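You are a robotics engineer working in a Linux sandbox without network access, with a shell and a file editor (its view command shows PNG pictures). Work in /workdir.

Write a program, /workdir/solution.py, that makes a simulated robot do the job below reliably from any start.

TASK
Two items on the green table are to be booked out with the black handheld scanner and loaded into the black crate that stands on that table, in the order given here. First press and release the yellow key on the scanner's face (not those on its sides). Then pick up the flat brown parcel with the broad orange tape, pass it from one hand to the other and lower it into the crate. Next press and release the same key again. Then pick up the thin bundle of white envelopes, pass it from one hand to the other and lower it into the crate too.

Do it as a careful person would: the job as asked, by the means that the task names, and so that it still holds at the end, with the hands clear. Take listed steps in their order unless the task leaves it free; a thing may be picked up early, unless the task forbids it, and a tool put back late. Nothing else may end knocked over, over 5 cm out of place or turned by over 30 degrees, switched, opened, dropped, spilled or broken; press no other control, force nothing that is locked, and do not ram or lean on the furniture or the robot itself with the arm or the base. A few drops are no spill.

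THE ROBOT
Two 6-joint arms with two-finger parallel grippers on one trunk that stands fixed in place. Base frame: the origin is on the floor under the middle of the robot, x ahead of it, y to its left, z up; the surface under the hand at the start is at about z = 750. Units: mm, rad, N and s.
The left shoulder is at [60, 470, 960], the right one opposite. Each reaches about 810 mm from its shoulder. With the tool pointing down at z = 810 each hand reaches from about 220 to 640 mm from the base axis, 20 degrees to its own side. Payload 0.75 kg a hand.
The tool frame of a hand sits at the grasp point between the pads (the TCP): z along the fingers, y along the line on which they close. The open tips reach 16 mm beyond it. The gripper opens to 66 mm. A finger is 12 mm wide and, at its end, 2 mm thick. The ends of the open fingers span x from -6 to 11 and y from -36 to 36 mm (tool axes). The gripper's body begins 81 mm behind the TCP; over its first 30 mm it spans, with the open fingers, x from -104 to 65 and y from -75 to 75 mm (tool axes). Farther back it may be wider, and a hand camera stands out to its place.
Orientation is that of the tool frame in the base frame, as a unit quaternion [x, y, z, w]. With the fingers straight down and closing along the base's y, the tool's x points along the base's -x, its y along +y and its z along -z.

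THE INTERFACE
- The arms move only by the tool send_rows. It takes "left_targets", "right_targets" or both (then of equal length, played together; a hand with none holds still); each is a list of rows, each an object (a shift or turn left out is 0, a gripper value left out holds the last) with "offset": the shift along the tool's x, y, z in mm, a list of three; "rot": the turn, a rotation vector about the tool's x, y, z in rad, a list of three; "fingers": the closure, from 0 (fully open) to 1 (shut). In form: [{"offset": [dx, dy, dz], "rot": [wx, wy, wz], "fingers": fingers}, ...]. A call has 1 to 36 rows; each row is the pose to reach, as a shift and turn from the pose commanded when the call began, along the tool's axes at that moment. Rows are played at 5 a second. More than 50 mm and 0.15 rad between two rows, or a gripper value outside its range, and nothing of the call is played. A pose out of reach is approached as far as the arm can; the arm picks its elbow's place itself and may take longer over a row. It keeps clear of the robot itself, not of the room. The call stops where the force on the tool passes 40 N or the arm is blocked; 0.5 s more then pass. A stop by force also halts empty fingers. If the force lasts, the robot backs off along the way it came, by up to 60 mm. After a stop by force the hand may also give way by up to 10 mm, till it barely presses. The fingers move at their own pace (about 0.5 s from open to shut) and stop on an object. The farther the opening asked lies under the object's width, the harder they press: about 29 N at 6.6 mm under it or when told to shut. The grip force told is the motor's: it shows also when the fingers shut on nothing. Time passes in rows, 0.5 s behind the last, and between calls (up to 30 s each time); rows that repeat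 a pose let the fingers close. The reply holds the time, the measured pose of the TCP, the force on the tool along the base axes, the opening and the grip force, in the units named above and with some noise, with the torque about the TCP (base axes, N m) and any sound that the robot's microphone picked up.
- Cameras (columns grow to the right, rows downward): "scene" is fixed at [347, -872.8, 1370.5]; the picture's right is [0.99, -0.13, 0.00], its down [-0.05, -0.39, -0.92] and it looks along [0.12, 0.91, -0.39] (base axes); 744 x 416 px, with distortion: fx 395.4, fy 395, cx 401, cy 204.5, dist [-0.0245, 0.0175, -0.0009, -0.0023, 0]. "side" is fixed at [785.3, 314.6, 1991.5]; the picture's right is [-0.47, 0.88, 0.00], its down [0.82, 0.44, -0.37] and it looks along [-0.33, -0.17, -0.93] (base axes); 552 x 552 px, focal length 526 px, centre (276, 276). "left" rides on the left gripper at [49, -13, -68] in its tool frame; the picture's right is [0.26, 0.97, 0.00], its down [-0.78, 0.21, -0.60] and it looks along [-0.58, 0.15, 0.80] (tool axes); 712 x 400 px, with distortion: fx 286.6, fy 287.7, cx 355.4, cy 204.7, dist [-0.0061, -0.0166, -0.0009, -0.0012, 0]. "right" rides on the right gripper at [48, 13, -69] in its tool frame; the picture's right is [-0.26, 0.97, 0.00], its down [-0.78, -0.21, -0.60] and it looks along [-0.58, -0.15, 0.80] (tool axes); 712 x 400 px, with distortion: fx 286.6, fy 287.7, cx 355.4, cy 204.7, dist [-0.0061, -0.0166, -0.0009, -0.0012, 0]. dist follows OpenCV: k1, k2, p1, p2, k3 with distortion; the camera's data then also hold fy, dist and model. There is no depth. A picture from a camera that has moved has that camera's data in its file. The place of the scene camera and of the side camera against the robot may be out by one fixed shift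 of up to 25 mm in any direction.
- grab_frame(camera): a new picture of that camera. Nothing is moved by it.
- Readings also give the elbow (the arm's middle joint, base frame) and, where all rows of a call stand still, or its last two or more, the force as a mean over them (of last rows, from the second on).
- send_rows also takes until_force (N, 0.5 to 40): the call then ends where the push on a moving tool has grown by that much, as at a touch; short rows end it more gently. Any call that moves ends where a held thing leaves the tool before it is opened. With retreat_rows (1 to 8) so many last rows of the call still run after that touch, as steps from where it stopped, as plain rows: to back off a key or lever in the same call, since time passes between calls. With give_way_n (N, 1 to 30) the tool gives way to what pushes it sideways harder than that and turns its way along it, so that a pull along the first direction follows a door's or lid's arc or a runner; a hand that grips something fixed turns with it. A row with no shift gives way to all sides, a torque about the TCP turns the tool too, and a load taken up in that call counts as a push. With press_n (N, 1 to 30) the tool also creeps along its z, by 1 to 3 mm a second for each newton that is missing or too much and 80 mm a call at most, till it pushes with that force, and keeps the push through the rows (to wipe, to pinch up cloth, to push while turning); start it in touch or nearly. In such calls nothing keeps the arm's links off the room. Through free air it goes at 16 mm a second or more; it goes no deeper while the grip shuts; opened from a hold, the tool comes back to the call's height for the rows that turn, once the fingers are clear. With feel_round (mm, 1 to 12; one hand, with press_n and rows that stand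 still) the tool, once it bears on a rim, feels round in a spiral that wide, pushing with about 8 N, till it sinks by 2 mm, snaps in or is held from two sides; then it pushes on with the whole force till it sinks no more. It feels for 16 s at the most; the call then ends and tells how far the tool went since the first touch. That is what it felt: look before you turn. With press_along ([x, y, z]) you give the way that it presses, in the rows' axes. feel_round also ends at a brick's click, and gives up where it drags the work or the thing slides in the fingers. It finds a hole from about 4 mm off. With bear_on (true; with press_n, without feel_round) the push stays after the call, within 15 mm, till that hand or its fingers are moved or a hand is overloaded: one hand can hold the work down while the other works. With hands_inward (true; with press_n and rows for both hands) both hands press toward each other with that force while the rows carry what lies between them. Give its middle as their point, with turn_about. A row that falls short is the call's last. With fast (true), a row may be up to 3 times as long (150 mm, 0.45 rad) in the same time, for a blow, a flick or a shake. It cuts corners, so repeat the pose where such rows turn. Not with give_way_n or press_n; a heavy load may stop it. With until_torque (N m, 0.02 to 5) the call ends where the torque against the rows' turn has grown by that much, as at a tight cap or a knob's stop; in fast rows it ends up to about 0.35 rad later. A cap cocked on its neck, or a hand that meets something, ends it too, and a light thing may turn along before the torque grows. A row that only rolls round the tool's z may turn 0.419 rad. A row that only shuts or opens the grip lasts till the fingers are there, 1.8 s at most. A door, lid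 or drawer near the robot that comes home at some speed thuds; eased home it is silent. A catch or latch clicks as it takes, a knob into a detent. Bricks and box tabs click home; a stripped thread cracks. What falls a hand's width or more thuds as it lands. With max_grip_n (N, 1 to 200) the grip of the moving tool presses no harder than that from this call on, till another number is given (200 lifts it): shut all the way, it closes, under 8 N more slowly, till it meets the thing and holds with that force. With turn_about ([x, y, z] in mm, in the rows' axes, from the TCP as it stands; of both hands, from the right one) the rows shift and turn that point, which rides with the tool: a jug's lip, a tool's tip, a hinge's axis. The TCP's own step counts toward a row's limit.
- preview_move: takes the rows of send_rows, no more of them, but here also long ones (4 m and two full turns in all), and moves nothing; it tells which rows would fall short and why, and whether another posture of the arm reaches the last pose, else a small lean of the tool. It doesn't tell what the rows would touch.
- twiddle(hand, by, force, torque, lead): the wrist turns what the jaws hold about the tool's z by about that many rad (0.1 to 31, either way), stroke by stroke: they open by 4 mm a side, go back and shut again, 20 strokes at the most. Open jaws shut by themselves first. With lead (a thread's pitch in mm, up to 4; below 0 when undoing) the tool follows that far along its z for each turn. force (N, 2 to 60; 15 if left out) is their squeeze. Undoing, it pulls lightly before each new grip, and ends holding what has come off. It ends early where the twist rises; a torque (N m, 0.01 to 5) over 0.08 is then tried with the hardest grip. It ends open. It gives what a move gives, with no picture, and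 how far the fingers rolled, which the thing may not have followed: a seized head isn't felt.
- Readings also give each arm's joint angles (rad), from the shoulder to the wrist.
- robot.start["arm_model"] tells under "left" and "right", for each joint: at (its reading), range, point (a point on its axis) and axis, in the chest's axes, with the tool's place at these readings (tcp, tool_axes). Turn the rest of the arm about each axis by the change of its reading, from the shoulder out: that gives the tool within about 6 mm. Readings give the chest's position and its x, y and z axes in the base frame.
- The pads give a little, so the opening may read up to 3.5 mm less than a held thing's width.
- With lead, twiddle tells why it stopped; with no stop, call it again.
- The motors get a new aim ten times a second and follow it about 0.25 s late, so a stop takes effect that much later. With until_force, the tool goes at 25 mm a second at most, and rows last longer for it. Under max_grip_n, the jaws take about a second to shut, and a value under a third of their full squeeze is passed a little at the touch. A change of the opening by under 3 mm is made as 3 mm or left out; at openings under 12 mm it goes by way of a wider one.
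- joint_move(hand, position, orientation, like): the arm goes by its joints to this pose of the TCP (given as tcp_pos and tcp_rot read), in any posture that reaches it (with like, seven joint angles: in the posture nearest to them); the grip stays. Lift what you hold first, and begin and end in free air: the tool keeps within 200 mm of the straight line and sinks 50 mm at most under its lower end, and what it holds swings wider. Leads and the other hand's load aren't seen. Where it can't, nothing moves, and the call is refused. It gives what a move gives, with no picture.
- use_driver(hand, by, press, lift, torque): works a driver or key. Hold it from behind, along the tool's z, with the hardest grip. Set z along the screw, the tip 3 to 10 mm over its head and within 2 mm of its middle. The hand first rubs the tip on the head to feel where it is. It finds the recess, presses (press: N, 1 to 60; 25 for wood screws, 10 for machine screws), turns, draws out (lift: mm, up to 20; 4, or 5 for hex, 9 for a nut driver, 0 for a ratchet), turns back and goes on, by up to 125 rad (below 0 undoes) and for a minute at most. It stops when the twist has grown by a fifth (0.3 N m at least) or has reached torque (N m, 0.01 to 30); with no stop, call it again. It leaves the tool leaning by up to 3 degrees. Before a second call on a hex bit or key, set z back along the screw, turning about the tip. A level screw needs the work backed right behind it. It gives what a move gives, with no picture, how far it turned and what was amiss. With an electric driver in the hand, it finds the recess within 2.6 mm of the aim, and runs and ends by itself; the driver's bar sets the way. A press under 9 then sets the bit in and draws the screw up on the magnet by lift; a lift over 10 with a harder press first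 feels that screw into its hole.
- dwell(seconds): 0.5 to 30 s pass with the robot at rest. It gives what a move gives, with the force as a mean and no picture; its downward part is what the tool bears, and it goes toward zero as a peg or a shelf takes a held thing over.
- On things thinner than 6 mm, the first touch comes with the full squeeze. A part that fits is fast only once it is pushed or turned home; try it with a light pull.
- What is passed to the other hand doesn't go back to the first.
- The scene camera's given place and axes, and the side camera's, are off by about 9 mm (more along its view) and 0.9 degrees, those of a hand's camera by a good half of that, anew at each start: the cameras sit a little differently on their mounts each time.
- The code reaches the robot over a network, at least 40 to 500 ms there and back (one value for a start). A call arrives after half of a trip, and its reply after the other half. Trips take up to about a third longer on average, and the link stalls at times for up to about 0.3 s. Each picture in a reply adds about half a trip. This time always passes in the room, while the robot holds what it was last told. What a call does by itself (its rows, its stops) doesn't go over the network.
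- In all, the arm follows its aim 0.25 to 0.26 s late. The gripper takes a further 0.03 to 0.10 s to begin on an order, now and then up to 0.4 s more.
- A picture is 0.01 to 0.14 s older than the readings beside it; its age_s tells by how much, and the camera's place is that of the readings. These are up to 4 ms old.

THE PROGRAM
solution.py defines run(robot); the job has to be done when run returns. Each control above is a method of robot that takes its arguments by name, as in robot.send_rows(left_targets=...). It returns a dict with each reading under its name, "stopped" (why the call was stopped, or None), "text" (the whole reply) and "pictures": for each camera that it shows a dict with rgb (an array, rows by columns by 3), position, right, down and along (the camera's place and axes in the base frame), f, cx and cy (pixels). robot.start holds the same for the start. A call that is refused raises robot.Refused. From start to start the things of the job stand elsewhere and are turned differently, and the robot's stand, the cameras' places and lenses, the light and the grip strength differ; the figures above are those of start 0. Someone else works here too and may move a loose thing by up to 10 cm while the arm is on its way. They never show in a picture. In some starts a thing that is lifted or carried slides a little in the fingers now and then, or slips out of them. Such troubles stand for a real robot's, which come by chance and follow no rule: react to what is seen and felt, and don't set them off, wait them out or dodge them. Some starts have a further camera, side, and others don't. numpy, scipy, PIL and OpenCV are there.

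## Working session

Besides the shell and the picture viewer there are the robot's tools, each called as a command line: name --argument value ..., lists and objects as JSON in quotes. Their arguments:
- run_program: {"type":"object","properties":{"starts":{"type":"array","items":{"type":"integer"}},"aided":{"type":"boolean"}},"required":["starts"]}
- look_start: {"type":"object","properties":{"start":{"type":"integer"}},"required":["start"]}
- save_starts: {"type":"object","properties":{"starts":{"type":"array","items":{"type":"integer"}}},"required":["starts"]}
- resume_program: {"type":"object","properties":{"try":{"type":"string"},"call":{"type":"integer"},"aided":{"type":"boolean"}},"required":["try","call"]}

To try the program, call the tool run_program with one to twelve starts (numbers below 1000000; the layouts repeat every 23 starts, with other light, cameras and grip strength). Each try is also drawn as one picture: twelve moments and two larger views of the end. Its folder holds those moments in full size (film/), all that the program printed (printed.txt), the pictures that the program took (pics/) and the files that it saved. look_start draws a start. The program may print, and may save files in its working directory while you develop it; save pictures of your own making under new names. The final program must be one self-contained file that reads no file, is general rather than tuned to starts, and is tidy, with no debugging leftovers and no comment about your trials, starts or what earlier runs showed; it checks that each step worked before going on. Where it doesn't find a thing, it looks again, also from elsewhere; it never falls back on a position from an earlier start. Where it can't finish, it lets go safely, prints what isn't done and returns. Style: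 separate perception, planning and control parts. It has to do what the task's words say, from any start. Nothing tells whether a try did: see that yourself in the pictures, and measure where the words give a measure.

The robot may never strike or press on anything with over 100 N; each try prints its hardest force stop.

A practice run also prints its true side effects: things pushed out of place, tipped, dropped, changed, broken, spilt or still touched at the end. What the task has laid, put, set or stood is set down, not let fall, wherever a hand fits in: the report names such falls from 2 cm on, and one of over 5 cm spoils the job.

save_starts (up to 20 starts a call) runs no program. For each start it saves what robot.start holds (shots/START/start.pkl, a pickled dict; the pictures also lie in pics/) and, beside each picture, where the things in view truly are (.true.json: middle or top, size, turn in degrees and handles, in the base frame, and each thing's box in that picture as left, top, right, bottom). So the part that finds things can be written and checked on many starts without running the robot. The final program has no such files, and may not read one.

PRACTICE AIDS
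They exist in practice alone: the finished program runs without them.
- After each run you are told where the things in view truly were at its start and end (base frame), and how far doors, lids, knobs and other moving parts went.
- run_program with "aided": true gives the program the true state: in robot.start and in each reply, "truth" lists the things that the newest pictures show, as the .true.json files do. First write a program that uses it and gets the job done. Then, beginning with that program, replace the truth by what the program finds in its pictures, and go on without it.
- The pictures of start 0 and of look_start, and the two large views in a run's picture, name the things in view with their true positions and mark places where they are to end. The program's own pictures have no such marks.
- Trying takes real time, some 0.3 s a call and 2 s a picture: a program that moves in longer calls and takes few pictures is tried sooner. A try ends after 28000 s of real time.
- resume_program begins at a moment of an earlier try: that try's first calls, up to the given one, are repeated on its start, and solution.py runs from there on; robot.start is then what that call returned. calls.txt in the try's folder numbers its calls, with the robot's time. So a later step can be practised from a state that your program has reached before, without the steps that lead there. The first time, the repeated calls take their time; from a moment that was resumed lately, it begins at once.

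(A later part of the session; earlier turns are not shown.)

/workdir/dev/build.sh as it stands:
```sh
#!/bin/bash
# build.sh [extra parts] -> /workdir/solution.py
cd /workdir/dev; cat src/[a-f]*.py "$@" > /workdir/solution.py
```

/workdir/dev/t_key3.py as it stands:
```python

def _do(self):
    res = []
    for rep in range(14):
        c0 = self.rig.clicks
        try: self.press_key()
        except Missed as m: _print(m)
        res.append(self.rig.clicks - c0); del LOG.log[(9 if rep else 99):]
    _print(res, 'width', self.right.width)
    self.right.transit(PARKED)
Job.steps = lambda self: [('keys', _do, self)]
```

```bash
cd /workdir/dev; cat src/d_planning.py
```

```text
# ======================================================================================
# Planning
# ======================================================================================

CRATE_WALL = 14.0
CRATE_FLOOR = 6.0
RIM_MARGINS = (24.0, 16.0, 8.0)
ROUTE_MARGIN = 40.0
LEAST_BEND = 0.35
PINCH_DIPS = ((0.0, 38.0), (0.17, 0.0), (0.3, 0.0))
RETREATS = (110.0, 50.0, -10.0, -70.0, -130.0)
FAR_DOUBT = 35.0
CAMERA_AT, CAMERA_FREE = np.array([49.0, -13.0, -68.0]), unit([-0.38, 0.1, 0.92])
TABLE = level_box((600, 0, TABLE_Z - 50), 0.0, (1200, 2000, 100))
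NEAR_SIDE = level_box((440, 80, TABLE_Z), 0.0, (300, 760, 400))
CLUTTER = level_box((750, 0, TABLE_Z), 0.0, (1100, 2000, 620))


def crate_walls(crate):
    length, width, height = crate.size
    walls = []
    for sign in (-1, 1):
        walls.append(Box(crate.world([sign * (length - CRATE_WALL) / 2, 0, 0]), crate.axes,
                         np.array([CRATE_WALL, width, height])))
        walls.append(Box(crate.world([0, sign * (width - CRATE_WALL) / 2, 0]), crate.axes,
                         np.array([length, CRATE_WALL, height])))
    return walls


def crate_floor(crate):
    return crate.centre[2] - crate.size[2] / 2 + CRATE_FLOOR


def room_in_crate(crate, points):
    """How far points are inside the crate's walls, seen from above."""
    return (crate.size[:2] / 2 - CRATE_WALL - np.abs(crate.local(points)[..., :2])).min(-1)


def load_balls(size, depth):
    """Balls, in tool axes, that cover an item which is held depth deep by one end."""
    length, width, thickness = size
    radius = thickness / 2 + 3
    return np.array([[x, 0.0, z, radius]
                     for x in np.linspace(-1, 1, 3) * (width / 2 - thickness / 2 + 3)
                     for z in np.linspace(30, length - depth - thickness / 2 + 3, 5)])


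def clearance(side, q, obstacles, load=None):
    """The least gap between the arm, with its load, and the obstacles; -99 for no posture."""
    centres, radii = arm_balls(side, q, load)
    gap = np.min([box.distance(centres) for box in obstacles], 0) - radii
    return np.nan_to_num(gap.min(-1), nan=-99.0)


def joint_path(corners, step=0.1):
    """Postures at most step apart along straight joint-space legs, without the first corner."""
    path = []
    for a, b in zip(corners, corners[1:]):
        count = max(1, int(np.ceil(np.abs(b - a).max() / step)))
        path += list(np.linspace(a, b, count + 1)[1:])
    return path


def thinned(side, path):
    """The same path with its postures at least 12 mm apart."""
    kept = path[:1]
    for q in path[1:-1]:
        if np.linalg.norm(forward(side, q)[0] - forward(side, kept[-1])[0]) > 12:
            kept.append(q)
    return kept + path[-1:]


def straight_path(side, q, tcp, axes, step=25.0):
    """Postures that take the tool from posture q straight to a pose, or None."""
    start, start_axes = forward(side, q)
    shift, swing = tcp - start, to_rotvec(start_axes.T @ axes)
    count = int(max(1, np.ceil(np.linalg.norm(shift) / step), np.ceil(np.linalg.norm(swing) / 0.1)))
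    path = []
    for share in np.linspace(0, 1, count + 1)[1:]:
        ahead = nearest_posture(side, start + share * shift, start_axes @ from_rotvec(share * swing), q)
        if ahead is None or np.abs(ahead - q).max() > 0.6:
            return None
        path.append(ahead)
        q = ahead
    return path


def path_through(side, q, poses):
    """Postures that take the tool from posture q straight from pose to pose, or None."""
    path = [q]
    for pose in poses:
        leg = straight_path(side, path[-1], *pose)
        if leg is None:
            return None
        path += leg


def plan_route(side, corners, obstacles, load=None):
    """Bends a joint-space route, ends fixed, away from the obstacles by a cross-entropy search.

    Returns its corners and its least clearance."""
    corners = np.array(corners)
    bend = np.sign(corners[[0, -1], 4]).mean()
    share = np.linspace(0, 1, 15)[1:, None]

    def postures(routes):
        legs = routes[:, :-1, None] * (1 - share) + routes[:, 1:, None] * share
        return legs.reshape(len(routes), -1, 6)

    def cost(routes):
        q = postures(routes)
        tight = np.maximum(ROUTE_MARGIN - clearance(side, q, obstacles, load), 0)
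        cramped = np.maximum(0.1 - joint_room(q), 0) + np.maximum(LEAST_BEND - bend * q[..., 4], 0) * abs(bend)
        on_edge = 0 if load is None else (forward(side, q)[1][..., 2, 0] ** 2).mean(1)
        length = (np.diff(routes, axis=1) ** 2).sum((1, 2))
        return (tight ** 3).sum(1) / 100 + 3000 * cramped.sum(1) + 300 * on_edge + 20 * length

    mean, spread = corners[1:-1], np.tile([0.12, 0.12, 0.15, 0.3, 0.25, 0.3], (len(corners) - 2, 1))
    best = corners
    for _ in range(12):
        routes = np.tile(best, (60, 1, 1))
        routes[1:, 1:-1] = mean + spread * RANDOM.standard_normal(routes[1:, 1:-1].shape)
        elite = routes[np.argsort(cost(routes))[:10]]
        best, mean = elite[0], elite[:, 1:-1].mean(0)
        spread = 0.5 * spread + 0.5 * elite[:, 1:-1].std(0)
    return list(best), clearance(side, np.array(joint_path(best, 0.03)), obstacles, load).min()


def plan_transit(side, start, goal, other_arm, load=None):
    """The corners of a route between two raised postures that stays over all that is on the table."""
    obstacles = [CLUTTER] + other_arm
    direct = np.array([start] + joint_path([start, goal]))
    if (clearance(side, direct, obstacles, load).min() > ROUTE_MARGIN / 2
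            and (start[4] * goal[4] < 0 or np.abs(direct[:, 4]).min() > LEAST_BEND)):
        return [start, goal]
    return plan_route(side, np.linspace(start, goal, 4), obstacles, load)[0]


def plan_key_hand(scanner):
    """How the half-open right hand stands over the key, with the point of it that touches, or None.

    It leans both ways, so that one corner of one fingertip is lowest: on a broader seat the key chatters."""
    upright = hanging_hand((azimuth_of(scanner.axes[:, 0]) + 0.6) % np.pi - 0.6)
    outward = scanner.centre - SHOULDER["right"]
    lower = -np.sign(upright[:, 1] @ outward)
    leaning = upright @ turn(0, 0.35 * lower) @ turn(1, 0.2)
    for stretch in (0.0, 0.15, 0.3):
        axes = from_rotvec(stretch * unit(np.cross(outward, UP))) @ leaning
        postures = [inverse("right", scanner.centre + high * UP, axes) for high in (-10, 170)]
        if np.min(postures, 0)[2] > 0.55:
            return axes, np.array([1.0, lower * (OPENING / 4 + 1), TIP])
    return None


@dataclass
class Pinch:
    """How a hand takes a flat item by one end, with one finger above it and one below.

    The hand points along the item, most nearly toward an azimuth and dipping by dip. It comes down
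    from, and goes up to, retreat behind that end."""
    side: str
    thing: Thing
    item: Box
    toward: float
    dip: float = 0.0
    retreat: float = 0.0

    def pose(self, back, high, dip):
        """A pose back from the pinch and high over it, and so far aside that the camera sees the item."""
        along, _, up = self.item.axes.T
        along, up = along * np.sign(along @ heading(self.toward)), up * np.sign(up[2])
        axes = tool_axes(along * np.cos(dip) - up * np.sin(dip), MIRROR[self.side] * up)
        back += self.thing.size[0] / 2 - self.thing.depth[self.side]
        return self.item.centre - back * along + high * up + 0.15 * min(high, 110) * axes[:, 0], axes

    def overhead(self):
        return self.pose(self.retreat, CLUTTER.top + 110 - self.item.centre[2], 0.5)

    def near(self):
        return self.pose(80, 110, 0.35)

    def lined_up(self, back):
        tcp, axes = self.pose(0, 0, self.dip)
        return tcp - back * axes[:, 2], axes

    def lifted(self):
        return self.pose(0, 50, 0.0)

    def carried(self):
        return self.pose(self.retreat, CLUTTER.top + 120 - self.item.centre[2], 0.0)


def plan_pick(start, thing, item, obstacles):
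    """The flattest pinch that the right arm can make, with the overhead posture to begin it from, or None.

    Seen from afar, the item may well lie higher than it seems."""
    for rise, (dip, margin), toward, retreat in product((0, FAR_DOUBT), PINCH_DIPS, np.radians([45, 225]), RETREATS):
        pinch = Pinch("right", thing, replace(item, centre=item.centre + rise * UP), toward, dip, retreat)
        overheads = [inverse("right", *pinch.overhead(), bend) for bend in (1.0, -1.0)]
        for overhead in sorted((q for q in overheads if not np.isnan(q[0])), key=lambda q: np.abs(q - start).sum()):
            path = path_through("right", overhead, [pinch.near(), pinch.lined_up(65), pinch.lined_up(0),
                                                    pinch.lifted(), pinch.carried()])
            if (path is not None and joint_room(path).min() > 0.12 and np.abs(path[:, [3, 5]]).max() < 2.6
                    and np.abs(path[:, 4]).min() > 0.2 and clearance("right", path, obstacles).min() > margin):
                return pinch, overhead
    return None


def plan_dip(pinch, start, obstacles):
    """The least dip that keeps the right arm clear, for the item as it is seen from posture start."""
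    item = level_box(pinch.item.levelled(forward("right", start)[0]), azimuth_of(pinch.item.axes[:, 0]),
                     pinch.thing.size)
    for dip, margin in PINCH_DIPS:
        option = replace(pinch, item=item, dip=dip)
        path = path_through("right", start, [option.lined_up(65), option.lined_up(0)])
        if path is not None and clearance("right", path, obstacles).min() > margin:
            return dip
    raise Missed(f"there is no room for the hand at {pinch.thing.name}")


def plan_retreat(pinch, start):
    """How far back the right arm, from posture start, can draw the item while it carries it up."""
    for retreat in RETREATS:
        path = path_through("right", start, [pinch.lifted(), replace(pinch, retreat=retreat).carried()])
        if path is not None and joint_room(path).min() > 0.1:
            return retreat
    raise Missed(f"the right hand cannot carry {pinch.thing.name} off")


@dataclass
class SetDown:
    """How the left hand sets an item's foot on the crate's floor and guides it over."""
    route: list
    touch: tuple
    finish: tuple
    resting: Box


def set_down_poses(foot, azimuth, height, size, depth, upper):
    """The poses at which the foot touches and at which the lower fingertip, height above the
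    floor, lets go of the other end."""
    length, _, thickness = size
    ahead = heading(azimuth)
    slope = np.arcsin(height / length)
    first = flat_hand(azimuth, np.radians(55), upper)
    last = flat_hand(azimuth, slope + np.radians(48), upper)
    touch = foot - (length - depth) * first[..., 2] + upper * thickness / 2 * first[..., 1]
    tip = foot - (length * np.cos(slope) + 12) * ahead + height * UP
    return (touch, first), (tip - TIP * last[..., 2] + upper * OPENING / 2 * last[..., 1], last)


def drawn_clear(tcp, axes):
    return tcp + 45 * UP - 20 * axes[:, 2], axes


def set_down_options(crate, size, depth, contents, margin):
    """Ways to set an item down, best first: (foot, azimuth, height of letting go, upper)."""
    length, width, thickness = size
    walls = crate_walls(crate)
    half = crate.size[:2] / 2
    grid = np.stack(np.meshgrid(np.arange(-half[0], half[0], 16.0), np.arange(-half[1], half[1], 16.0),
                                np.radians(np.arange(0, 360, 10.0))), -1).reshape(-1, 3)
    foot = crate.world(grid * [1, 1, 0])
    foot[:, 2] = crate_floor(crate)
    azimuth = grid[:, 2] + crate.yaw
    ahead, across = heading(azimuth), heading(azimuth + np.pi / 2)
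    room = np.min([room_in_crate(crate, foot + a * ahead + b * across)
                   for a in (thickness, -length) for b in (-width / 2, width / 2)], 0)
    support = np.zeros(len(foot))
    for other in contents:
        gaps = np.array([other.distance((foot + b * across) * [1, 1, 0] + other.centre[2] * UP)
                         for b in np.linspace(-1, 1, 5) * width / 2])
        inside = np.min(other.size[:2] / 2 - np.abs(other.local(foot)[:, :2]), -1)
        support = np.where(inside > 30, other.top - crate_floor(crate), support)
        room = np.where((inside > 30) | (gaps.min(0) > 30), room, -1)
    keep = room > margin - 2
    foot, azimuth, room, support = foot[keep], azimuth[keep], room[keep], support[keep]
    foot[:, 2] += support
    options = []
    for upper in (-1.0, 1.0):
        touch, _ = set_down_poses(foot, azimuth, 50.0, size, depth, upper)
        gap = posture_quality(inverse("left", *touch), walls)
        waiting = np.flatnonzero(gap > margin)
        for height in np.arange(12.0, 0.8 * length, 12.0):
            _, finish = set_down_poses(foot[waiting], azimuth[waiting], height, size, depth, upper)
            q = inverse("left", *finish)
            least = np.minimum(gap[waiting], posture_quality(q, walls))
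            done = least > margin
            if contents:
                done &= clearance("left", q, contents) > 8
            for k, g in zip(waiting[done], least[done]):
                penalty = (height - 2 * min(g, 45) - 0.5 * min(room[k], 50) + support[k]
                           + (25 if upper > 0 else 0))
                options.append((penalty, foot[k], azimuth[k], height, upper))
            waiting = waiting[~done]
    return [option[1:] for option in sorted(options, key=lambda option: option[0])]


def posture_quality(q, obstacles):
    """The left arm's clearance, or -99 where a joint is near its end or the wrist is straight."""
    good = (joint_room(q) > 0.12) & (q[..., 4] > LEAST_BEND + 0.1) & (q[..., 2] > 0.6)
    return np.where(good, clearance("left", q, obstacles), -99.0)


def over_crate(crate, like):
    """A posture of the left arm, wrist high, that points into the crate and is rolled like like."""
    wrist = SHOULDER["left"] + 310 * heading(-like[0]) + 450 * UP
    aim = unit(crate.centre + crate.size[2] / 2 * UP - wrist)
    axes = tool_axes(aim, forward("left", like)[1][:, 1])
    q = inverse("left", wrist + HAND * aim, axes)
    return q if np.abs(q - like).max() < 2 else np.array([like[0], 0.0, 1.0, 0.0, 1.6, like[5]])


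def plan_look_into(crate, spot, start):
    """A posture of the left arm, not far from start, whose camera sees a spot on the crate's floor."""
    q = start + RANDOM.standard_normal((4000, 6)) * [0.3, 0.3, 0.3, 0.5, 0.4, 0.6]
    tcp, axes = forward("left", q)
    camera = tcp + axes @ CAMERA_AT
    sight = unit(spot - camera)
    off_centre = np.linalg.norm(sight - axes @ CAMERA_FREE, axis=-1)
    at_rim = camera + sight * ((crate.top - camera[:, 2]) / sight[:, 2])[:, None]
    cost = (8 * off_centre + np.maximum(110 - room_in_crate(crate, at_rim), 0) / 25 + np.abs(q - start).mean(-1)
            + np.maximum(ROUTE_MARGIN - posture_quality(q, [CLUTTER]), 0))
    return q[cost.argmin()]


def routed_set_down(start, crate, size, depth, contents, margin):
    """The best way of setting the item down to which a clear route leads from posture start, or None."""
    obstacles = crate_walls(crate)
    load = load_balls(size, depth)
    tried = []
    for foot, azimuth, height, upper in set_down_options(crate, size, depth, contents, margin):
        if any(u == upper and np.cos(a - azimuth) > 0.95 and np.linalg.norm(f - foot) < 50
               for f, a, u in tried):
            continue
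        tried.append((foot, azimuth, upper))
        if len(tried) > 12:
            break
        touch, finish = set_down_poses(foot, azimuth, height, size, depth, upper)
        above = inverse("left", touch[0] + 45 * UP, touch[1])
        guide = path_through("left", inverse("left", *touch), [finish, drawn_clear(*finish)])
        if np.isnan(above[0]) or guide is None or clearance("left", guide, obstacles).min() < margin - 5:
            continue
        entry = over_crate(crate, above)
        raised = np.concatenate([[start[0]], entry[1:3], (2 * start[3:] + entry[3:]) / 3])
        route, gap = plan_route("left", [start, raised, entry, above], obstacles, load)
        if gap > margin - 4:
            resting = level_box(foot - size[0] / 2 * heading(azimuth) + size[2] / 2 * UP, azimuth, size)
            return SetDown(route, touch, finish, resting)
    return None


def plan_set_down(start, crate, size, depth, contents):
    """A way of setting the item down in the crate, with the widest margin that leaves one."""
    for margin in RIM_MARGINS:
        plan = routed_set_down(start, crate, size, depth, contents, margin)
        if plan:
            return plan
    raise Trouble("there is no clear way into the crate")


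def plan_lay_aside(start, size, depth, obstacles):
    """How the left hand lays its item down on the roomiest place along the table's near side."""
    grid = np.array(list(product(range(320, 560, 20), range(-160, 440, 20), range(-120, 121, 10))), float)
    foot, azimuth = grid * [1, 1, 0] + TABLE_Z * UP, np.radians(grid[:, 2])
    ahead, load = heading(azimuth), load_balls(size, depth)
    touch, finish = set_down_poses(foot, azimuth, 60.0, size, depth, -1.0)
    above = inverse("left", touch[0] + 45 * UP, touch[1])
    room = np.min([clearance("left", inverse("left", *touch), obstacles, load), clearance("left", above, obstacles),
                   posture_quality(inverse("left", *finish), obstacles), -NEAR_SIDE.distance(foot - size[0] * ahead),
                   *(box.distance(foot - size[0] / 2 * ahead) - size[1] / 2 for box in obstacles)], 0)
    k = room.argmax()
    if room[k] > RIM_MARGINS[1]:
        route, gap = plan_route("left", np.linspace(start, above[k], 5), obstacles, load)
        if gap > RIM_MARGINS[0]:
            return SetDown(route, (touch[0][k], touch[1][k]), (finish[0][k], finish[1][k]), None)
    raise Trouble("there is no room on the table")
```

```bash
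cd /workdir/dev; ./build.sh devlog.py t_key3.py; cat devlog.py; python -c "import ast;ast.parse(open('/workdir/solution.py').read())"
```

```text
# ---- development only: logging proxy ----
import pickle, time, sys
_out = open('log.txt', 'w')
_print = print
def _log(*a): _print(*a, file=_out, flush=True)
np.set_printoptions(precision=1, suppress=True, linewidth=200)
def _tag():
    f = sys._getframe(1); out = []
    while f:
        if isinstance(f.f_locals.get('self'), Job) or f.f_code.co_name in ('close_on', 'guide_down'):
            out.append(f)
        f = f.f_back
    if not out: return 'start'
    th = [g.f_locals['thing'].name[4] for g in out if isinstance(g.f_locals.get('thing'), Thing)]
    return out[0].f_code.co_name + ('.' + th[0] if th else '')
class Logged:
    def __init__(s, robot):
        s.robot = robot; s.start = robot.start; s.Refused = robot.Refused; s.log = []; s.last = robot.start
        s.truth = {}; s.n = 0; s.see(robot.start); s.fits = []; s.calls = []
        for c, P in robot.start['pictures'].items(): s.keep(c, P, robot.start)
    def keep(s, c, P, r):
        P = dict(P); P['png'] = cv2.imencode('.png', P.pop('rgb'))[1]
        s.log.append((_tag(), c, P, {k: v for k, v in s.last.items() if k not in ('pictures', 'truth', 'text')}, r.get('truth'), dict(s.truth), []))
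    def see(s, r):
        for t in r.get('truth') or []:
            o = s.truth.get(t['name'])
            if o and (np.linalg.norm(np.subtract(o['centre'], t['centre'])) > 2 or abs(o.get('yaw', 0) - t.get('yaw', 0)) > 1):
                _log('      moved', t['name'][:12], o['centre'], '->', t['centre'], t.get('yaw'), t.get('tilt'), t.get('foot_top_z'))
            s.truth[t['name']] = t
    def grab_frame(s, camera):
        s.n += 1
        r = s.robot.grab_frame(camera=camera); _log(f'  [{s.n}] pic {len(s.log)} {_tag()} {camera}'); s.see(r); s.keep(camera, r['pictures'][camera], r); return r
    def __getattr__(s, name):
        def f(**kw):
            s.n += 1
            try: r = getattr(s.robot, name)(**kw)
            except s.Refused as e:
                _log(f'[{s.n}] REFUSED', name, str(e)[:300]); raise
            s.last = r
            hands = [kw['hand']] if 'hand' in kw else [h for h in ('left', 'right') if h + '_targets' in kw] or ['left', 'right']
            ex = {k: str(v)[:260] for k, v in r.items() if not k.startswith(('left', 'right', 'chest', 'text', 'truth', 'pictures', 'clock', 'stopped in')) and v}
            for h in hands:
                _log(f"[{s.n}] {r['clock']:.1f} {_tag()} {name[:5]} {h[0]} p={r[h+'_tcp_pos']} F={r[h+'_wrist_force']} w={r[h+'_width']}", ex or '')
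            s.see(r); return r
        return f
    def save(s): pickle.dump(s.log, open('log.pkl', 'wb'))
_depth = [0]
def _wrap(name, fn):
    def g(view, *a, **k):
        _depth[0] += 1
        try: fit = fn(view, *a, **k)
        finally: _depth[0] -= 1
        if _depth[0] == 0:
            out = CRATE_OUTLINE if name == 'search_crate' else getattr(a[0], 'outline', a[0])
            key = {id(PARCEL.outline): 'orange-taped parcel', id(BUNDLE.outline): 'bundle of envelopes', id(SCANNER.outline): 'front scan key', id(CRATE_OUTLINE): 'upper black crate'}.get(id(out))
            if key and fit is None: _log('      FIT', name, key[:6], None)
            elif key:
                t = LOG.truth.get(key); prior = a[1] if name == 'fit_near' else None
                _log('      FIT', name, key[:6], f'sup {fit.support:.2f} seen {fit.seen:.2f}', fit.centre, 'yaw', round(np.degrees(azimuth_of(fit.axes[:, 0]))), 'up', np.degrees(fit.axes[:2, 2]),
                      *(('d', fit.centre - prior.centre) if prior else ()), *(('err', fit.centre - t['centre']) if t else ()))
                LOG.log[-1][6].append((key, fit.centre, fit.axes, fit.support, fit.seen, prior and (prior.centre, prior.axes, a[2])))
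        return fit
    return g
for _n in ('fit_near', 'search', 'search_crate'): globals()[_n] = _wrap(_n, globals()[_n])
def _show(name, fn):
    def g(*a, **k):
        r = fn(*a, **k)
        if name == 'plan_pick': _log('      PLAN pick dip', r and (np.degrees(r[0].dip), r[1] * 10))
        if name == 'plan_dip': _log('      PLAN dip', r)
        if name == 'plan_set_down': _log('      PLAN down rest', r.resting.centre, round(np.degrees(r.resting.yaw)), 'touch', r.touch[0], 'finish', r.finish[0], 'q', r.route[-1] * 10)
        if name == 'stood_on_table':
            t = LOG.truth.get('upper black crate')
            _log('      CRATE', r.centre, round(np.degrees(r.yaw), 1), *(('err', r.centre[:2] - t['centre'][:2], round((np.degrees(r.yaw) - t['yaw'] + 90) % 180 - 90, 1)) if t else ()))
        return r
    return g
for _n in ('plan_pick', 'plan_dip', 'plan_set_down', 'stood_on_table'): globals()[_n] = _show(_n, globals()[_n])
def print(*a): _log('PRINT', *a); _print(f'[{LOG.n}]', str(' '.join(map(str, a)))[:230])
_run = run
def run(robot):
    global LOG
    LOG = Logged(robot)
    try: _run(LOG)
    except Exception as e:
        import traceback; _log(traceback.format_exc()); _print('CRASH', repr(e)[:200], [(f.name, f.lineno) for f in traceback.extract_tb(e.__traceback__)[-3:]])
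    finally: LOG.save()
```

run_program --starts '[2995,2022,2023,2020]' --aided false

```text
start 2995: the program ran to its end; ended at 323 s after 265 calls; force stops 0; side effects: none; picture: runs/040_start2995/film.png
truly, at the start (base frame, mm): front scan key middle [410.0, -189.0, 770.0], slid to -0.0 (shut 0.0, open 1.0); orange-taped parcel middle [330.0, -400.0, 890.0], turned -90.0 degrees; upper black crate middle [631.0, 147.0, 901.0], turned 0.0 degrees; bundle of envelopes middle [616.0, -170.0, 848.0], turned 0.0 degrees; big parcel middle [608.0, -438.0, 988.0], turned -66.0 degrees; small upright parcel middle [330.0, -400.0, 812.0], turned -90.0 degrees; square parcel middle [596.0, -424.0, 839.0], turned -60.0 degrees
truly, at the end (base frame, mm): front scan key middle [410.0, -189.0, 770.0], slid to -0.0 (shut 0.0, open 1.0); orange-taped parcel middle [330.0, -400.0, 890.0], turned -90.0 degrees; upper black crate middle [631.0, 147.0, 901.0], turned 0.0 degrees; bundle of envelopes middle [616.0, -170.0, 848.0], turned 0.0 degrees
truly, parts that move: front scan key slides from 0 (shut) to 1 (open) mm: -0 at the start, -0 to 1.2 on the way, -0 at the end; left scan key slides from 0 (shut) to 1 (open) mm: -0 at the start, -0 to -0 on the way, -0 at the end
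[1, 1, 1, 1, 1, 1, 1, 1, 1, 2, 1, 1, 1, 1] width 66.0

start 2022: the program ran to its end; ended at 345 s after 255 calls; force stops 0; side effects: none; picture: runs/040_start2022/film.png
truly, at the start (base frame, mm): front scan key middle [460.0, -139.0, 770.0], slid to -0.0 (shut 0.0, open 1.0); orange-taped parcel middle [380.0, -350.0, 890.0], turned -90.0 degrees; upper black crate middle [606.0, 356.0, 901.0], turned 173.0 degrees; bundle of envelopes middle [666.0, -120.0, 848.0], turned 0.0 degrees; small upright parcel middle [380.0, -350.0, 812.0], turned -90.0 degrees; big parcel middle [658.0, -388.0, 988.0], turned -66.0 degrees
truly, at the end (base frame, mm): front scan key middle [460.0, -139.0, 770.0], slid to -0.0 (shut 0.0, open 1.0); orange-taped parcel middle [380.0, -350.0, 890.0], turned -90.0 degrees; upper black crate middle [606.0, 356.0, 901.0], turned 173.0 degrees; bundle of envelopes middle [666.0, -120.0, 848.0], turned 0.0 degrees
truly, parts that move: front scan key slides from 0 (shut) to 1 (open) mm: -0 at the start, -0 to 1.2 on the way, -0 at the end; left scan key slides from 0 (shut) to 1 (open) mm: -0 at the start, -0 to -0 on the way, -0 at the end
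[1, 1, 1, 1, 1, 2, 1, 1, 1, 1, 1, 1, 1, 1] width 66.0

start 2023: the program ran to its end; ended at 414 s after 278 calls; force stops 0; side effects: none; picture: runs/040_start2023/film.png
truly, at the start (base frame, mm): front scan key middle [460.0, -139.0, 770.0], slid to -0.0 (shut 0.0, open 1.0); orange-taped parcel middle [380.0, -350.0, 890.0], turned -90.0 degrees; upper black crate middle [622.0, 318.0, 901.0], turned 111.0 degrees; bundle of envelopes middle [666.0, -120.0, 848.0], turned 0.0 degrees; small upright parcel middle [380.0, -350.0, 812.0], turned -90.0 degrees; big parcel middle [658.0, -388.0, 988.0], turned -66.0 degrees
truly, at the end (base frame, mm): front scan key middle [460.0, -139.0, 770.0], slid to -0.0 (shut 0.0, open 1.0); orange-taped parcel middle [380.0, -350.0, 890.0], turned -90.0 degrees; upper black crate middle [622.0, 318.0, 901.0], turned 111.0 degrees; bundle of envelopes middle [666.0, -120.0, 848.0], turned 0.0 degrees
truly, parts that move: front scan key slides from 0 (shut) to 1 (open) mm: -0 at the start, -0 to 1.2 on the way, -0 at the end; left scan key slides from 0 (shut) to 1 (open) mm: -0 at the start, -0 to -0 on the way, -0 at the end
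[1, 1, 1, 1, 1, 2, 1, 1, 1, 1, 1, 1, 1, 1] width 66.0

start 2020: the program ran to its end; ended at 328 s after 247 calls; force stops 0; side effects: none; picture: runs/040_start2020/film.png
truly, at the start (base frame, mm): front scan key middle [460.0, -189.0, 770.0], slid to -0.0 (shut 0.0, open 1.0); orange-taped parcel middle [380.0, -400.0, 890.0], turned -90.0 degrees; upper black crate middle [608.0, 316.0, 901.0], turned -169.0 degrees; bundle of envelopes middle [666.0, -170.0, 848.0], turned 0.0 degrees; small upright parcel middle [380.0, -400.0, 812.0], turned -90.0 degrees; big parcel middle [658.0, -438.0, 988.0], turned -66.0 degrees
truly, at the end (base frame, mm): front scan key middle [460.0, -189.0, 770.0], slid to -0.0 (shut 0.0, open 1.0); orange-taped parcel middle [380.0, -400.0, 890.0], turned -90.0 degrees; upper black crate middle [608.0, 316.0, 901.0], turned -169.0 degrees; bundle of envelopes middle [666.0, -170.0, 848.0], turned 0.0 degrees
truly, parts that move: front scan key slides from 0 (shut) to 1 (open) mm: -0 at the start, -0 to 1.2 on the way, -0 at the end; left scan key slides from 0 (shut) to 1 (open) mm: -0 at the start, -0 to -0 on the way, -0 at the end
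the right camera does not show the scanner where expected
[1, 1, 0, 1, 2, 1, 1, 1, 1, 1, 1, 1, 1, 1] width 65.9
```

```bash
cd /workdir/runs; for d in 040_*; do echo == $d; grep -n "click" $d/log.txt | awk '{print}' | cut -c1-200 | grep -B1 -A1 "click.*click" | head -12; done; grep -n -B12 -A6 "PRINT\|sup 0\.[0-7]" 040_start2020/log.txt | cut -c1-220 | head -80
```

```text
== 040_start2020
== 040_start2022
== 040_start2023
114:[94] 140.5 press_key send_ r p=[475.2, -133.0, 791.1] F=[-4.2, -4.9, 8.7] w=32.9 {'heard': 'click'}
137:[113] 168.2 press_key send_ r p=[474.6, -133.6, 792.2] F=[-1.1, -2.4, 6.4] w=33.0 {'heard': 'click, click'}
161:[133] 197.6 press_key send_ r p=[474.1, -133.9, 791.6] F=[-5.2, -5.6, 8.4] w=33.0 {'heard': 'click'}
== 040_start2995
201:[165] 198.5 press_key send_ r p=[420.9, -180.3, 791.3] F=[-9.1, -8.4, 7.1] w=33.1 {'heard': 'click'}
224:[184] 222.1 press_key send_ r p=[423.1, -181.3, 791.7] F=[-2.9, -3.3, 6.3] w=33.1 {'heard': 'click, click'}
247:[203] 244.8 press_key send_ r p=[422.8, -182.4, 791.6] F=[-7.4, -6.7, 6.1] w=33.1 {'heard': 'click'}
40-[32] 43.4 press_key send_ r p=[468.7, -189.3, 794.8] F=[3.3, 3.8, 5.7] w=33.0 
41-[33] 44.3 press_key send_ r p=[467.0, -190.6, 792.0] F=[4.7, 3.2, 5.5] w=33.0 
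42-[34] 45.2 press_key send_ r p=[467.2, -190.6, 790.8] F=[2.6, 2.4, 6.3] w=33.0 
43-[35] 46.1 press_key send_ r p=[467.3, -190.7, 789.7] F=[0.8, 1.9, 7.9] w=33.0 {'heard': 'click'}
44-[36] 46.9 press_key send_ r p=[483.1, -175.4, 891.4] F=[1.0, 0.4, -6.1] w=33.0 
45-[37] 48.2 press_key send_ r p=[483.3, -175.5, 892.9] F=[3.4, 2.3, -7.2] w=65.9 
46-[38] 52.1 press_key send_ r p=[299.2, -169.5, 1162.1] F=[-1.0, -1.9, -10.4] w=65.9 
47-[39] 53.0 sightings.s send_ r p=[299.7, -169.4, 1161.5] F=[12.4, 17.4, 16.0] w=65.9 
48-  [40] pic 9 sightings.s right
49-      FIT search front  sup 0.87 seen 0.99 [443.8 -62.5 770.4] yaw -92 up [0.5 0.3]
50-[41] 57.7 press_key send_ r p=[439.6, -54.3, 935.3] F=[-14.2, -20.1, -3.1] w=65.9 
51-  [42] pic 10 press_key right
52:      FIT fit_near front  sup 0.72 seen 0.64 [453.7 -66.1 765.9] yaw -92 up [ 0.6 -0.2] d [ 9.9 -3.7 -4.5]
53-[43] 62.3 press_key send_ r p=[299.1, -169.3, 1160.7] F=[11.0, 16.0, 12.5] w=65.9 
54-[44] 63.2 sightings.s send_ r p=[298.6, -169.8, 1160.8] F=[8.3, 7.3, 6.2] w=65.9 
55-  [45] pic 9 sightings.s right
56-      FIT search front  sup 1.00 seen 0.99 [ 439.2 -183.6  775.2] yaw 89 up [0.8 0.2]
57-[46] 67.7 press_key send_ r p=[437.8, -180.5, 939.9] F=[2.9, 3.5, 5.9] w=65.9 
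58-  [47] pic 10 press_key right
```

```bash
cd /workdir/runs; for d in 040_*; do echo == $d; grep  "click" $d/log.txt | cut -c1-170; done | head -70; cat /workdir/dev/t_key2.py
```

```text
== 040_start2020
[16] 21.0 press_key send_ r p=[467.6, -191.5, 790.2] F=[-0.1, -1.3, 7.2] w=33.0 {'heard': 'click'}
[35] 46.1 press_key send_ r p=[467.3, -190.7, 789.7] F=[0.8, 1.9, 7.9] w=33.0 {'heard': 'click'}
[58] 79.6 press_key send_ r p=[468.4, -189.0, 790.4] F=[-9.2, -8.9, 6.1] w=33.0 {'heard': 'click'}
[76] 102.7 press_key send_ r p=[470.1, -188.6, 790.3] F=[-6.2, -6.2, 6.5] w=33.0 {'heard': 'click'}
[77] 103.6 press_key send_ r p=[487.3, -172.1, 896.0] F=[12.0, 11.0, -1.3] w=33.0 {'heard': 'click'}
[94] 126.7 press_key send_ r p=[467.2, -190.6, 789.5] F=[2.1, 1.6, 8.4] w=33.0 {'heard': 'click'}
[112] 150.0 press_key send_ r p=[467.7, -190.6, 789.5] F=[5.4, 5.1, 8.6] w=33.0 {'heard': 'click'}
[131] 174.4 press_key send_ r p=[468.2, -189.7, 789.7] F=[0.3, 1.0, 9.5] w=33.0 {'heard': 'click'}
[150] 198.8 press_key send_ r p=[470.7, -187.2, 789.5] F=[-10.6, -9.7, 9.2] w=33.0 {'heard': 'click'}
[168] 222.4 press_key send_ r p=[469.2, -188.7, 790.2] F=[-9.0, -8.0, 6.9] w=33.0 {'heard': 'click'}
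[186] 246.4 press_key send_ r p=[467.6, -190.5, 789.7] F=[1.1, 2.1, 9.3] w=33.0 {'heard': 'click'}
[205] 270.7 press_key send_ r p=[470.1, -187.3, 789.8] F=[-6.1, -4.9, 7.6] w=33.0 {'heard': 'click'}
[223] 294.0 press_key send_ r p=[466.5, -190.5, 789.5] F=[-2.1, -1.2, 9.2] w=33.0 {'heard': 'click'}
[243] 318.8 press_key send_ r p=[469.9, -188.6, 790.3] F=[-7.1, -7.2, 6.1] w=33.0 {'heard': 'click'}
== 040_start2022
[15] 20.5 press_key send_ r p=[468.8, -132.1, 790.9] F=[-8.7, -10.3, 6.3] w=32.9 {'heard': 'click'}
[32] 44.1 press_key send_ r p=[465.4, -134.9, 790.9] F=[3.0, 2.5, 6.7] w=32.9 {'heard': 'click'}
[50] 68.1 press_key send_ r p=[467.5, -132.0, 791.4] F=[-9.8, -11.5, 5.0] w=32.9 {'heard': 'click'}
[69] 93.4 press_key send_ r p=[467.5, -131.7, 790.9] F=[-7.3, -6.3, 7.7] w=32.9 {'heard': 'click'}
[87] 118.0 press_key send_ r p=[468.0, -132.4, 791.0] F=[-9.8, -11.2, 6.3] w=32.9 {'heard': 'click'}
[106] 142.9 press_key send_ r p=[469.6, -131.3, 790.9] F=[-3.0, -3.5, 6.7] w=32.9 {'heard': 'click'}
[107] 143.8 press_key send_ r p=[482.6, -114.0, 893.6] F=[4.9, 5.1, -1.9] w=32.9 {'heard': 'click'}
[124] 167.0 press_key send_ r p=[468.9, -136.0, 790.7] F=[-11.8, -11.9, 7.0] w=32.9 {'heard': 'click'}
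[143] 191.6 press_key send_ r p=[471.3, -132.6, 791.2] F=[-1.5, -3.0, 6.7] w=32.9 {'heard': 'click'}
[161] 215.5 press_key send_ r p=[466.4, -131.4, 791.3] F=[-11.1, -11.0, 6.0] w=32.9 {'heard': 'click'}
[178] 238.6 press_key send_ r p=[468.6, -130.8, 790.9] F=[-6.4, -6.8, 5.9] w=32.9 {'heard': 'click'}
[196] 262.8 press_key send_ r p=[467.9, -131.7, 791.6] F=[-1.3, -3.0, 6.3] w=32.9 {'heard': 'click'}
[215] 287.9 press_key send_ r p=[469.7, -134.2, 790.7] F=[-5.6, -6.1, 7.7] w=32.9 {'heard': 'click'}
[233] 312.1 press_key send_ r p=[468.1, -137.8, 790.9] F=[1.1, 1.2, 8.3] w=33.2 {'heard': 'click'}
[251] 336.3 press_key send_ r p=[466.9, -132.5, 791.1] F=[-10.7, -12.0, 6.8] w=32.9 {'heard': 'click'}
== 040_start2023
[16] 24.4 press_key send_ r p=[473.1, -138.1, 792.0] F=[-2.6, -1.3, 6.3] w=33.0 {'heard': 'click'}
[36] 53.9 press_key send_ r p=[477.3, -135.0, 791.7] F=[-1.3, -1.0, 7.7] w=33.0 {'heard': 'click'}
[54] 81.3 press_key send_ r p=[471.0, -137.0, 792.0] F=[0.1, 0.1, 7.0] w=33.0 {'heard': 'click'}
[73] 109.8 press_key send_ r p=[472.2, -136.8, 791.4] F=[-1.3, -0.9, 9.1] w=33.0 {'heard': 'click'}
[94] 140.5 press_key send_ r p=[475.2, -133.0, 791.1] F=[-4.2, -4.9, 8.7] w=32.9 {'heard': 'click'}
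[113] 168.2 press_key send_ r p=[474.6, -133.6, 792.2] F=[-1.1, -2.4, 6.4] w=33.0 {'heard': 'click, click'}
[133] 197.6 press_key send_ r p=[474.1, -133.9, 791.6] F=[-5.2, -5.6, 8.4] w=33.0 {'heard': 'click'}
[153] 226.3 press_key send_ r p=[472.3, -139.2, 792.1] F=[1.4, 2.2, 7.2] w=33.0 {'heard': 'click'}
[173] 255.9 press_key send_ r p=[474.1, -133.9, 791.5] F=[-5.2, -5.1, 6.5] w=33.0 {'heard': 'click'}
[193] 285.4 press_key send_ r p=[474.2, -137.1, 791.6] F=[-8.0, -7.2, 7.9] w=33.0 {'heard': 'click'}
[214] 316.0 press_key send_ r p=[474.4, -136.9, 791.4] F=[-9.8, -10.8, 9.9] w=33.1 {'heard': 'click'}
[234] 345.3 press_key send_ r p=[470.6, -138.8, 791.3] F=[-3.5, -1.6, 8.4] w=33.1 {'heard': 'click'}
[254] 375.1 press_key send_ r p=[470.9, -139.5, 791.7] F=[-0.6, -1.5, 7.8] w=33.0 {'heard': 'click'}
[274] 404.6 press_key send_ r p=[471.0, -139.6, 791.7] F=[-1.8, -2.3, 7.9] w=33.0 {'heard': 'click'}
== 040_start2995
[15] 19.2 press_key send_ r p=[420.5, -185.0, 791.4] F=[-4.2, -3.1, 7.4] w=33.1 {'heard': 'click'}
[33] 41.5 press_key send_ r p=[419.0, -182.5, 791.0] F=[-2.5, -2.1, 8.5] w=33.1 {'heard': 'click'}
[52] 63.9 press_key send_ r p=[423.4, -180.5, 791.2] F=[-7.5, -7.0, 8.3] w=33.1 {'heard': 'click'}
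[70] 85.4 press_key send_ r p=[420.3, -182.3, 791.3] F=[0.7, 1.8, 7.4] w=33.1 {'heard': 'click'}
[89] 108.0 press_key send_ r p=[423.1, -181.4, 791.5] F=[-7.6, -8.3, 7.3] w=33.1 {'heard': 'click'}
[108] 130.5 press_key send_ r p=[421.7, -180.4, 791.4] F=[-6.3, -8.0, 8.0] w=33.1 {'heard': 'click'}
[127] 153.3 press_key send_ r p=[422.2, -180.2, 791.5] F=[-4.3, -4.9, 8.4] w=33.1 {'heard': 'click'}
[146] 176.0 press_key send_ r p=[421.7, -180.0, 791.4] F=[-5.4, -6.3, 7.2] w=33.1 {'heard': 'click'}
[165] 198.5 press_key send_ r p=[420.9, -180.3, 791.3] F=[-9.1, -8.4, 7.1] w=33.1 {'heard': 'click'}
[184] 222.1 press_key send_ r p=[423.1, -181.3, 791.7] F=[-2.9, -3.3, 6.3] w=33.1 {'heard': 'click, click'}
[203] 244.8 press_key send_ r p=[422.8, -182.4, 791.6] F=[-7.4, -6.7, 6.1] w=33.1 {'heard': 'click'}
[222] 267.5 press_key send_ r p=[420.7, -180.9, 791.7] F=[-5.4, -7.6, 7.2] w=33.1 {'heard': 'click'}
[241] 290.4 press_key send_ r p=[419.8, -185.3, 791.4] F=[0.6, 1.4, 7.4] w=33.1 {'heard': 'click'}
[261] 314.3 press_key send_ r p=[419.6, -185.6, 791.1] F=[-0.7, 1.4, 9.3] w=33.1 {'heard': 'click'}

def press(self, above, below, step):
    clicks, path = self.rig.clicks, self.path_to(above, 3.5)
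    path += straight_path(self.side, path[-1], *below, step) or []
    for q, aim in zip(path, self.aims(path)):
        stopped = self.play([aim])
        if stopped or self.rig.clicks > clicks or self.pose[0][2] - forward(self.side, q)[0][2] > 10:
            break
def _do(self):
    arm = self.right
    scanner, axes = self.find(SCANNER, plan_key_hand)
    axes0 = axes; tip = FINGERTIPS
    rnd = np.random.default_rng(1); off = np.zeros(3)
    def over_key(high):
        key = scanner.levelled(arm.pose[0] + arm.pose[1] @ FINGERTIPS)
        return key + off - axes @ tip + high * UP, axes
    for high, step, shift, tilt in ((150, 30, 14, 0.05), (70, 30, 7, 0.04), (32, 10, 3, 0.03)):
        arm.go(over_key(high), step=step)
        scanner = track(arm, SCANNER, scanner, shift, tilt, 0.8)
    res = {}; low = -np.sign(axes0[2, 1])
    for rep in range(STYLE_REPS):
        for style in STYLES:
            off = rnd.uniform(-1, 1, 3); axes, tip, fingers, step = axes0, FINGERTIPS, 1, 2.5
            if style in 'op': tip, fingers = FINGERTIPS + [0, low * 34, 0], 0
            if style == 'p': axes = axes0 @ turn(0, low * 0.15) @ turn(1, 0.2)
            if style == 's': step = 4.5
            if style == 't': axes = axes0 @ turn(1, -0.25)
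            if arm.adrift: arm.swing(arm.q)
            arm.expect_free(arm.follow(list(path_through('right', arm.q, [over_key(60), over_key(32)])[1:]), fingers=fingers))
            arm.go(over_key(11), step=7)
            c0 = self.rig.clicks
            press(arm, over_key(4), over_key(-25), step)
            c1 = self.rig.clicks
            arm.spring_up(130)
            res.setdefault(style, []).append(f"{c1 - c0}{self.rig.clicks - c1}")
    _print(' | '.join(k + ' ' + (','.join(x for x in res[k] if x != '10') or '-') for k in res))
    arm.go(over_key(300)); arm.transit(PARKED)
Job.steps = lambda self: [('keys', _do, self)]
STYLES, STYLE_REPS = 'opst', 20
```

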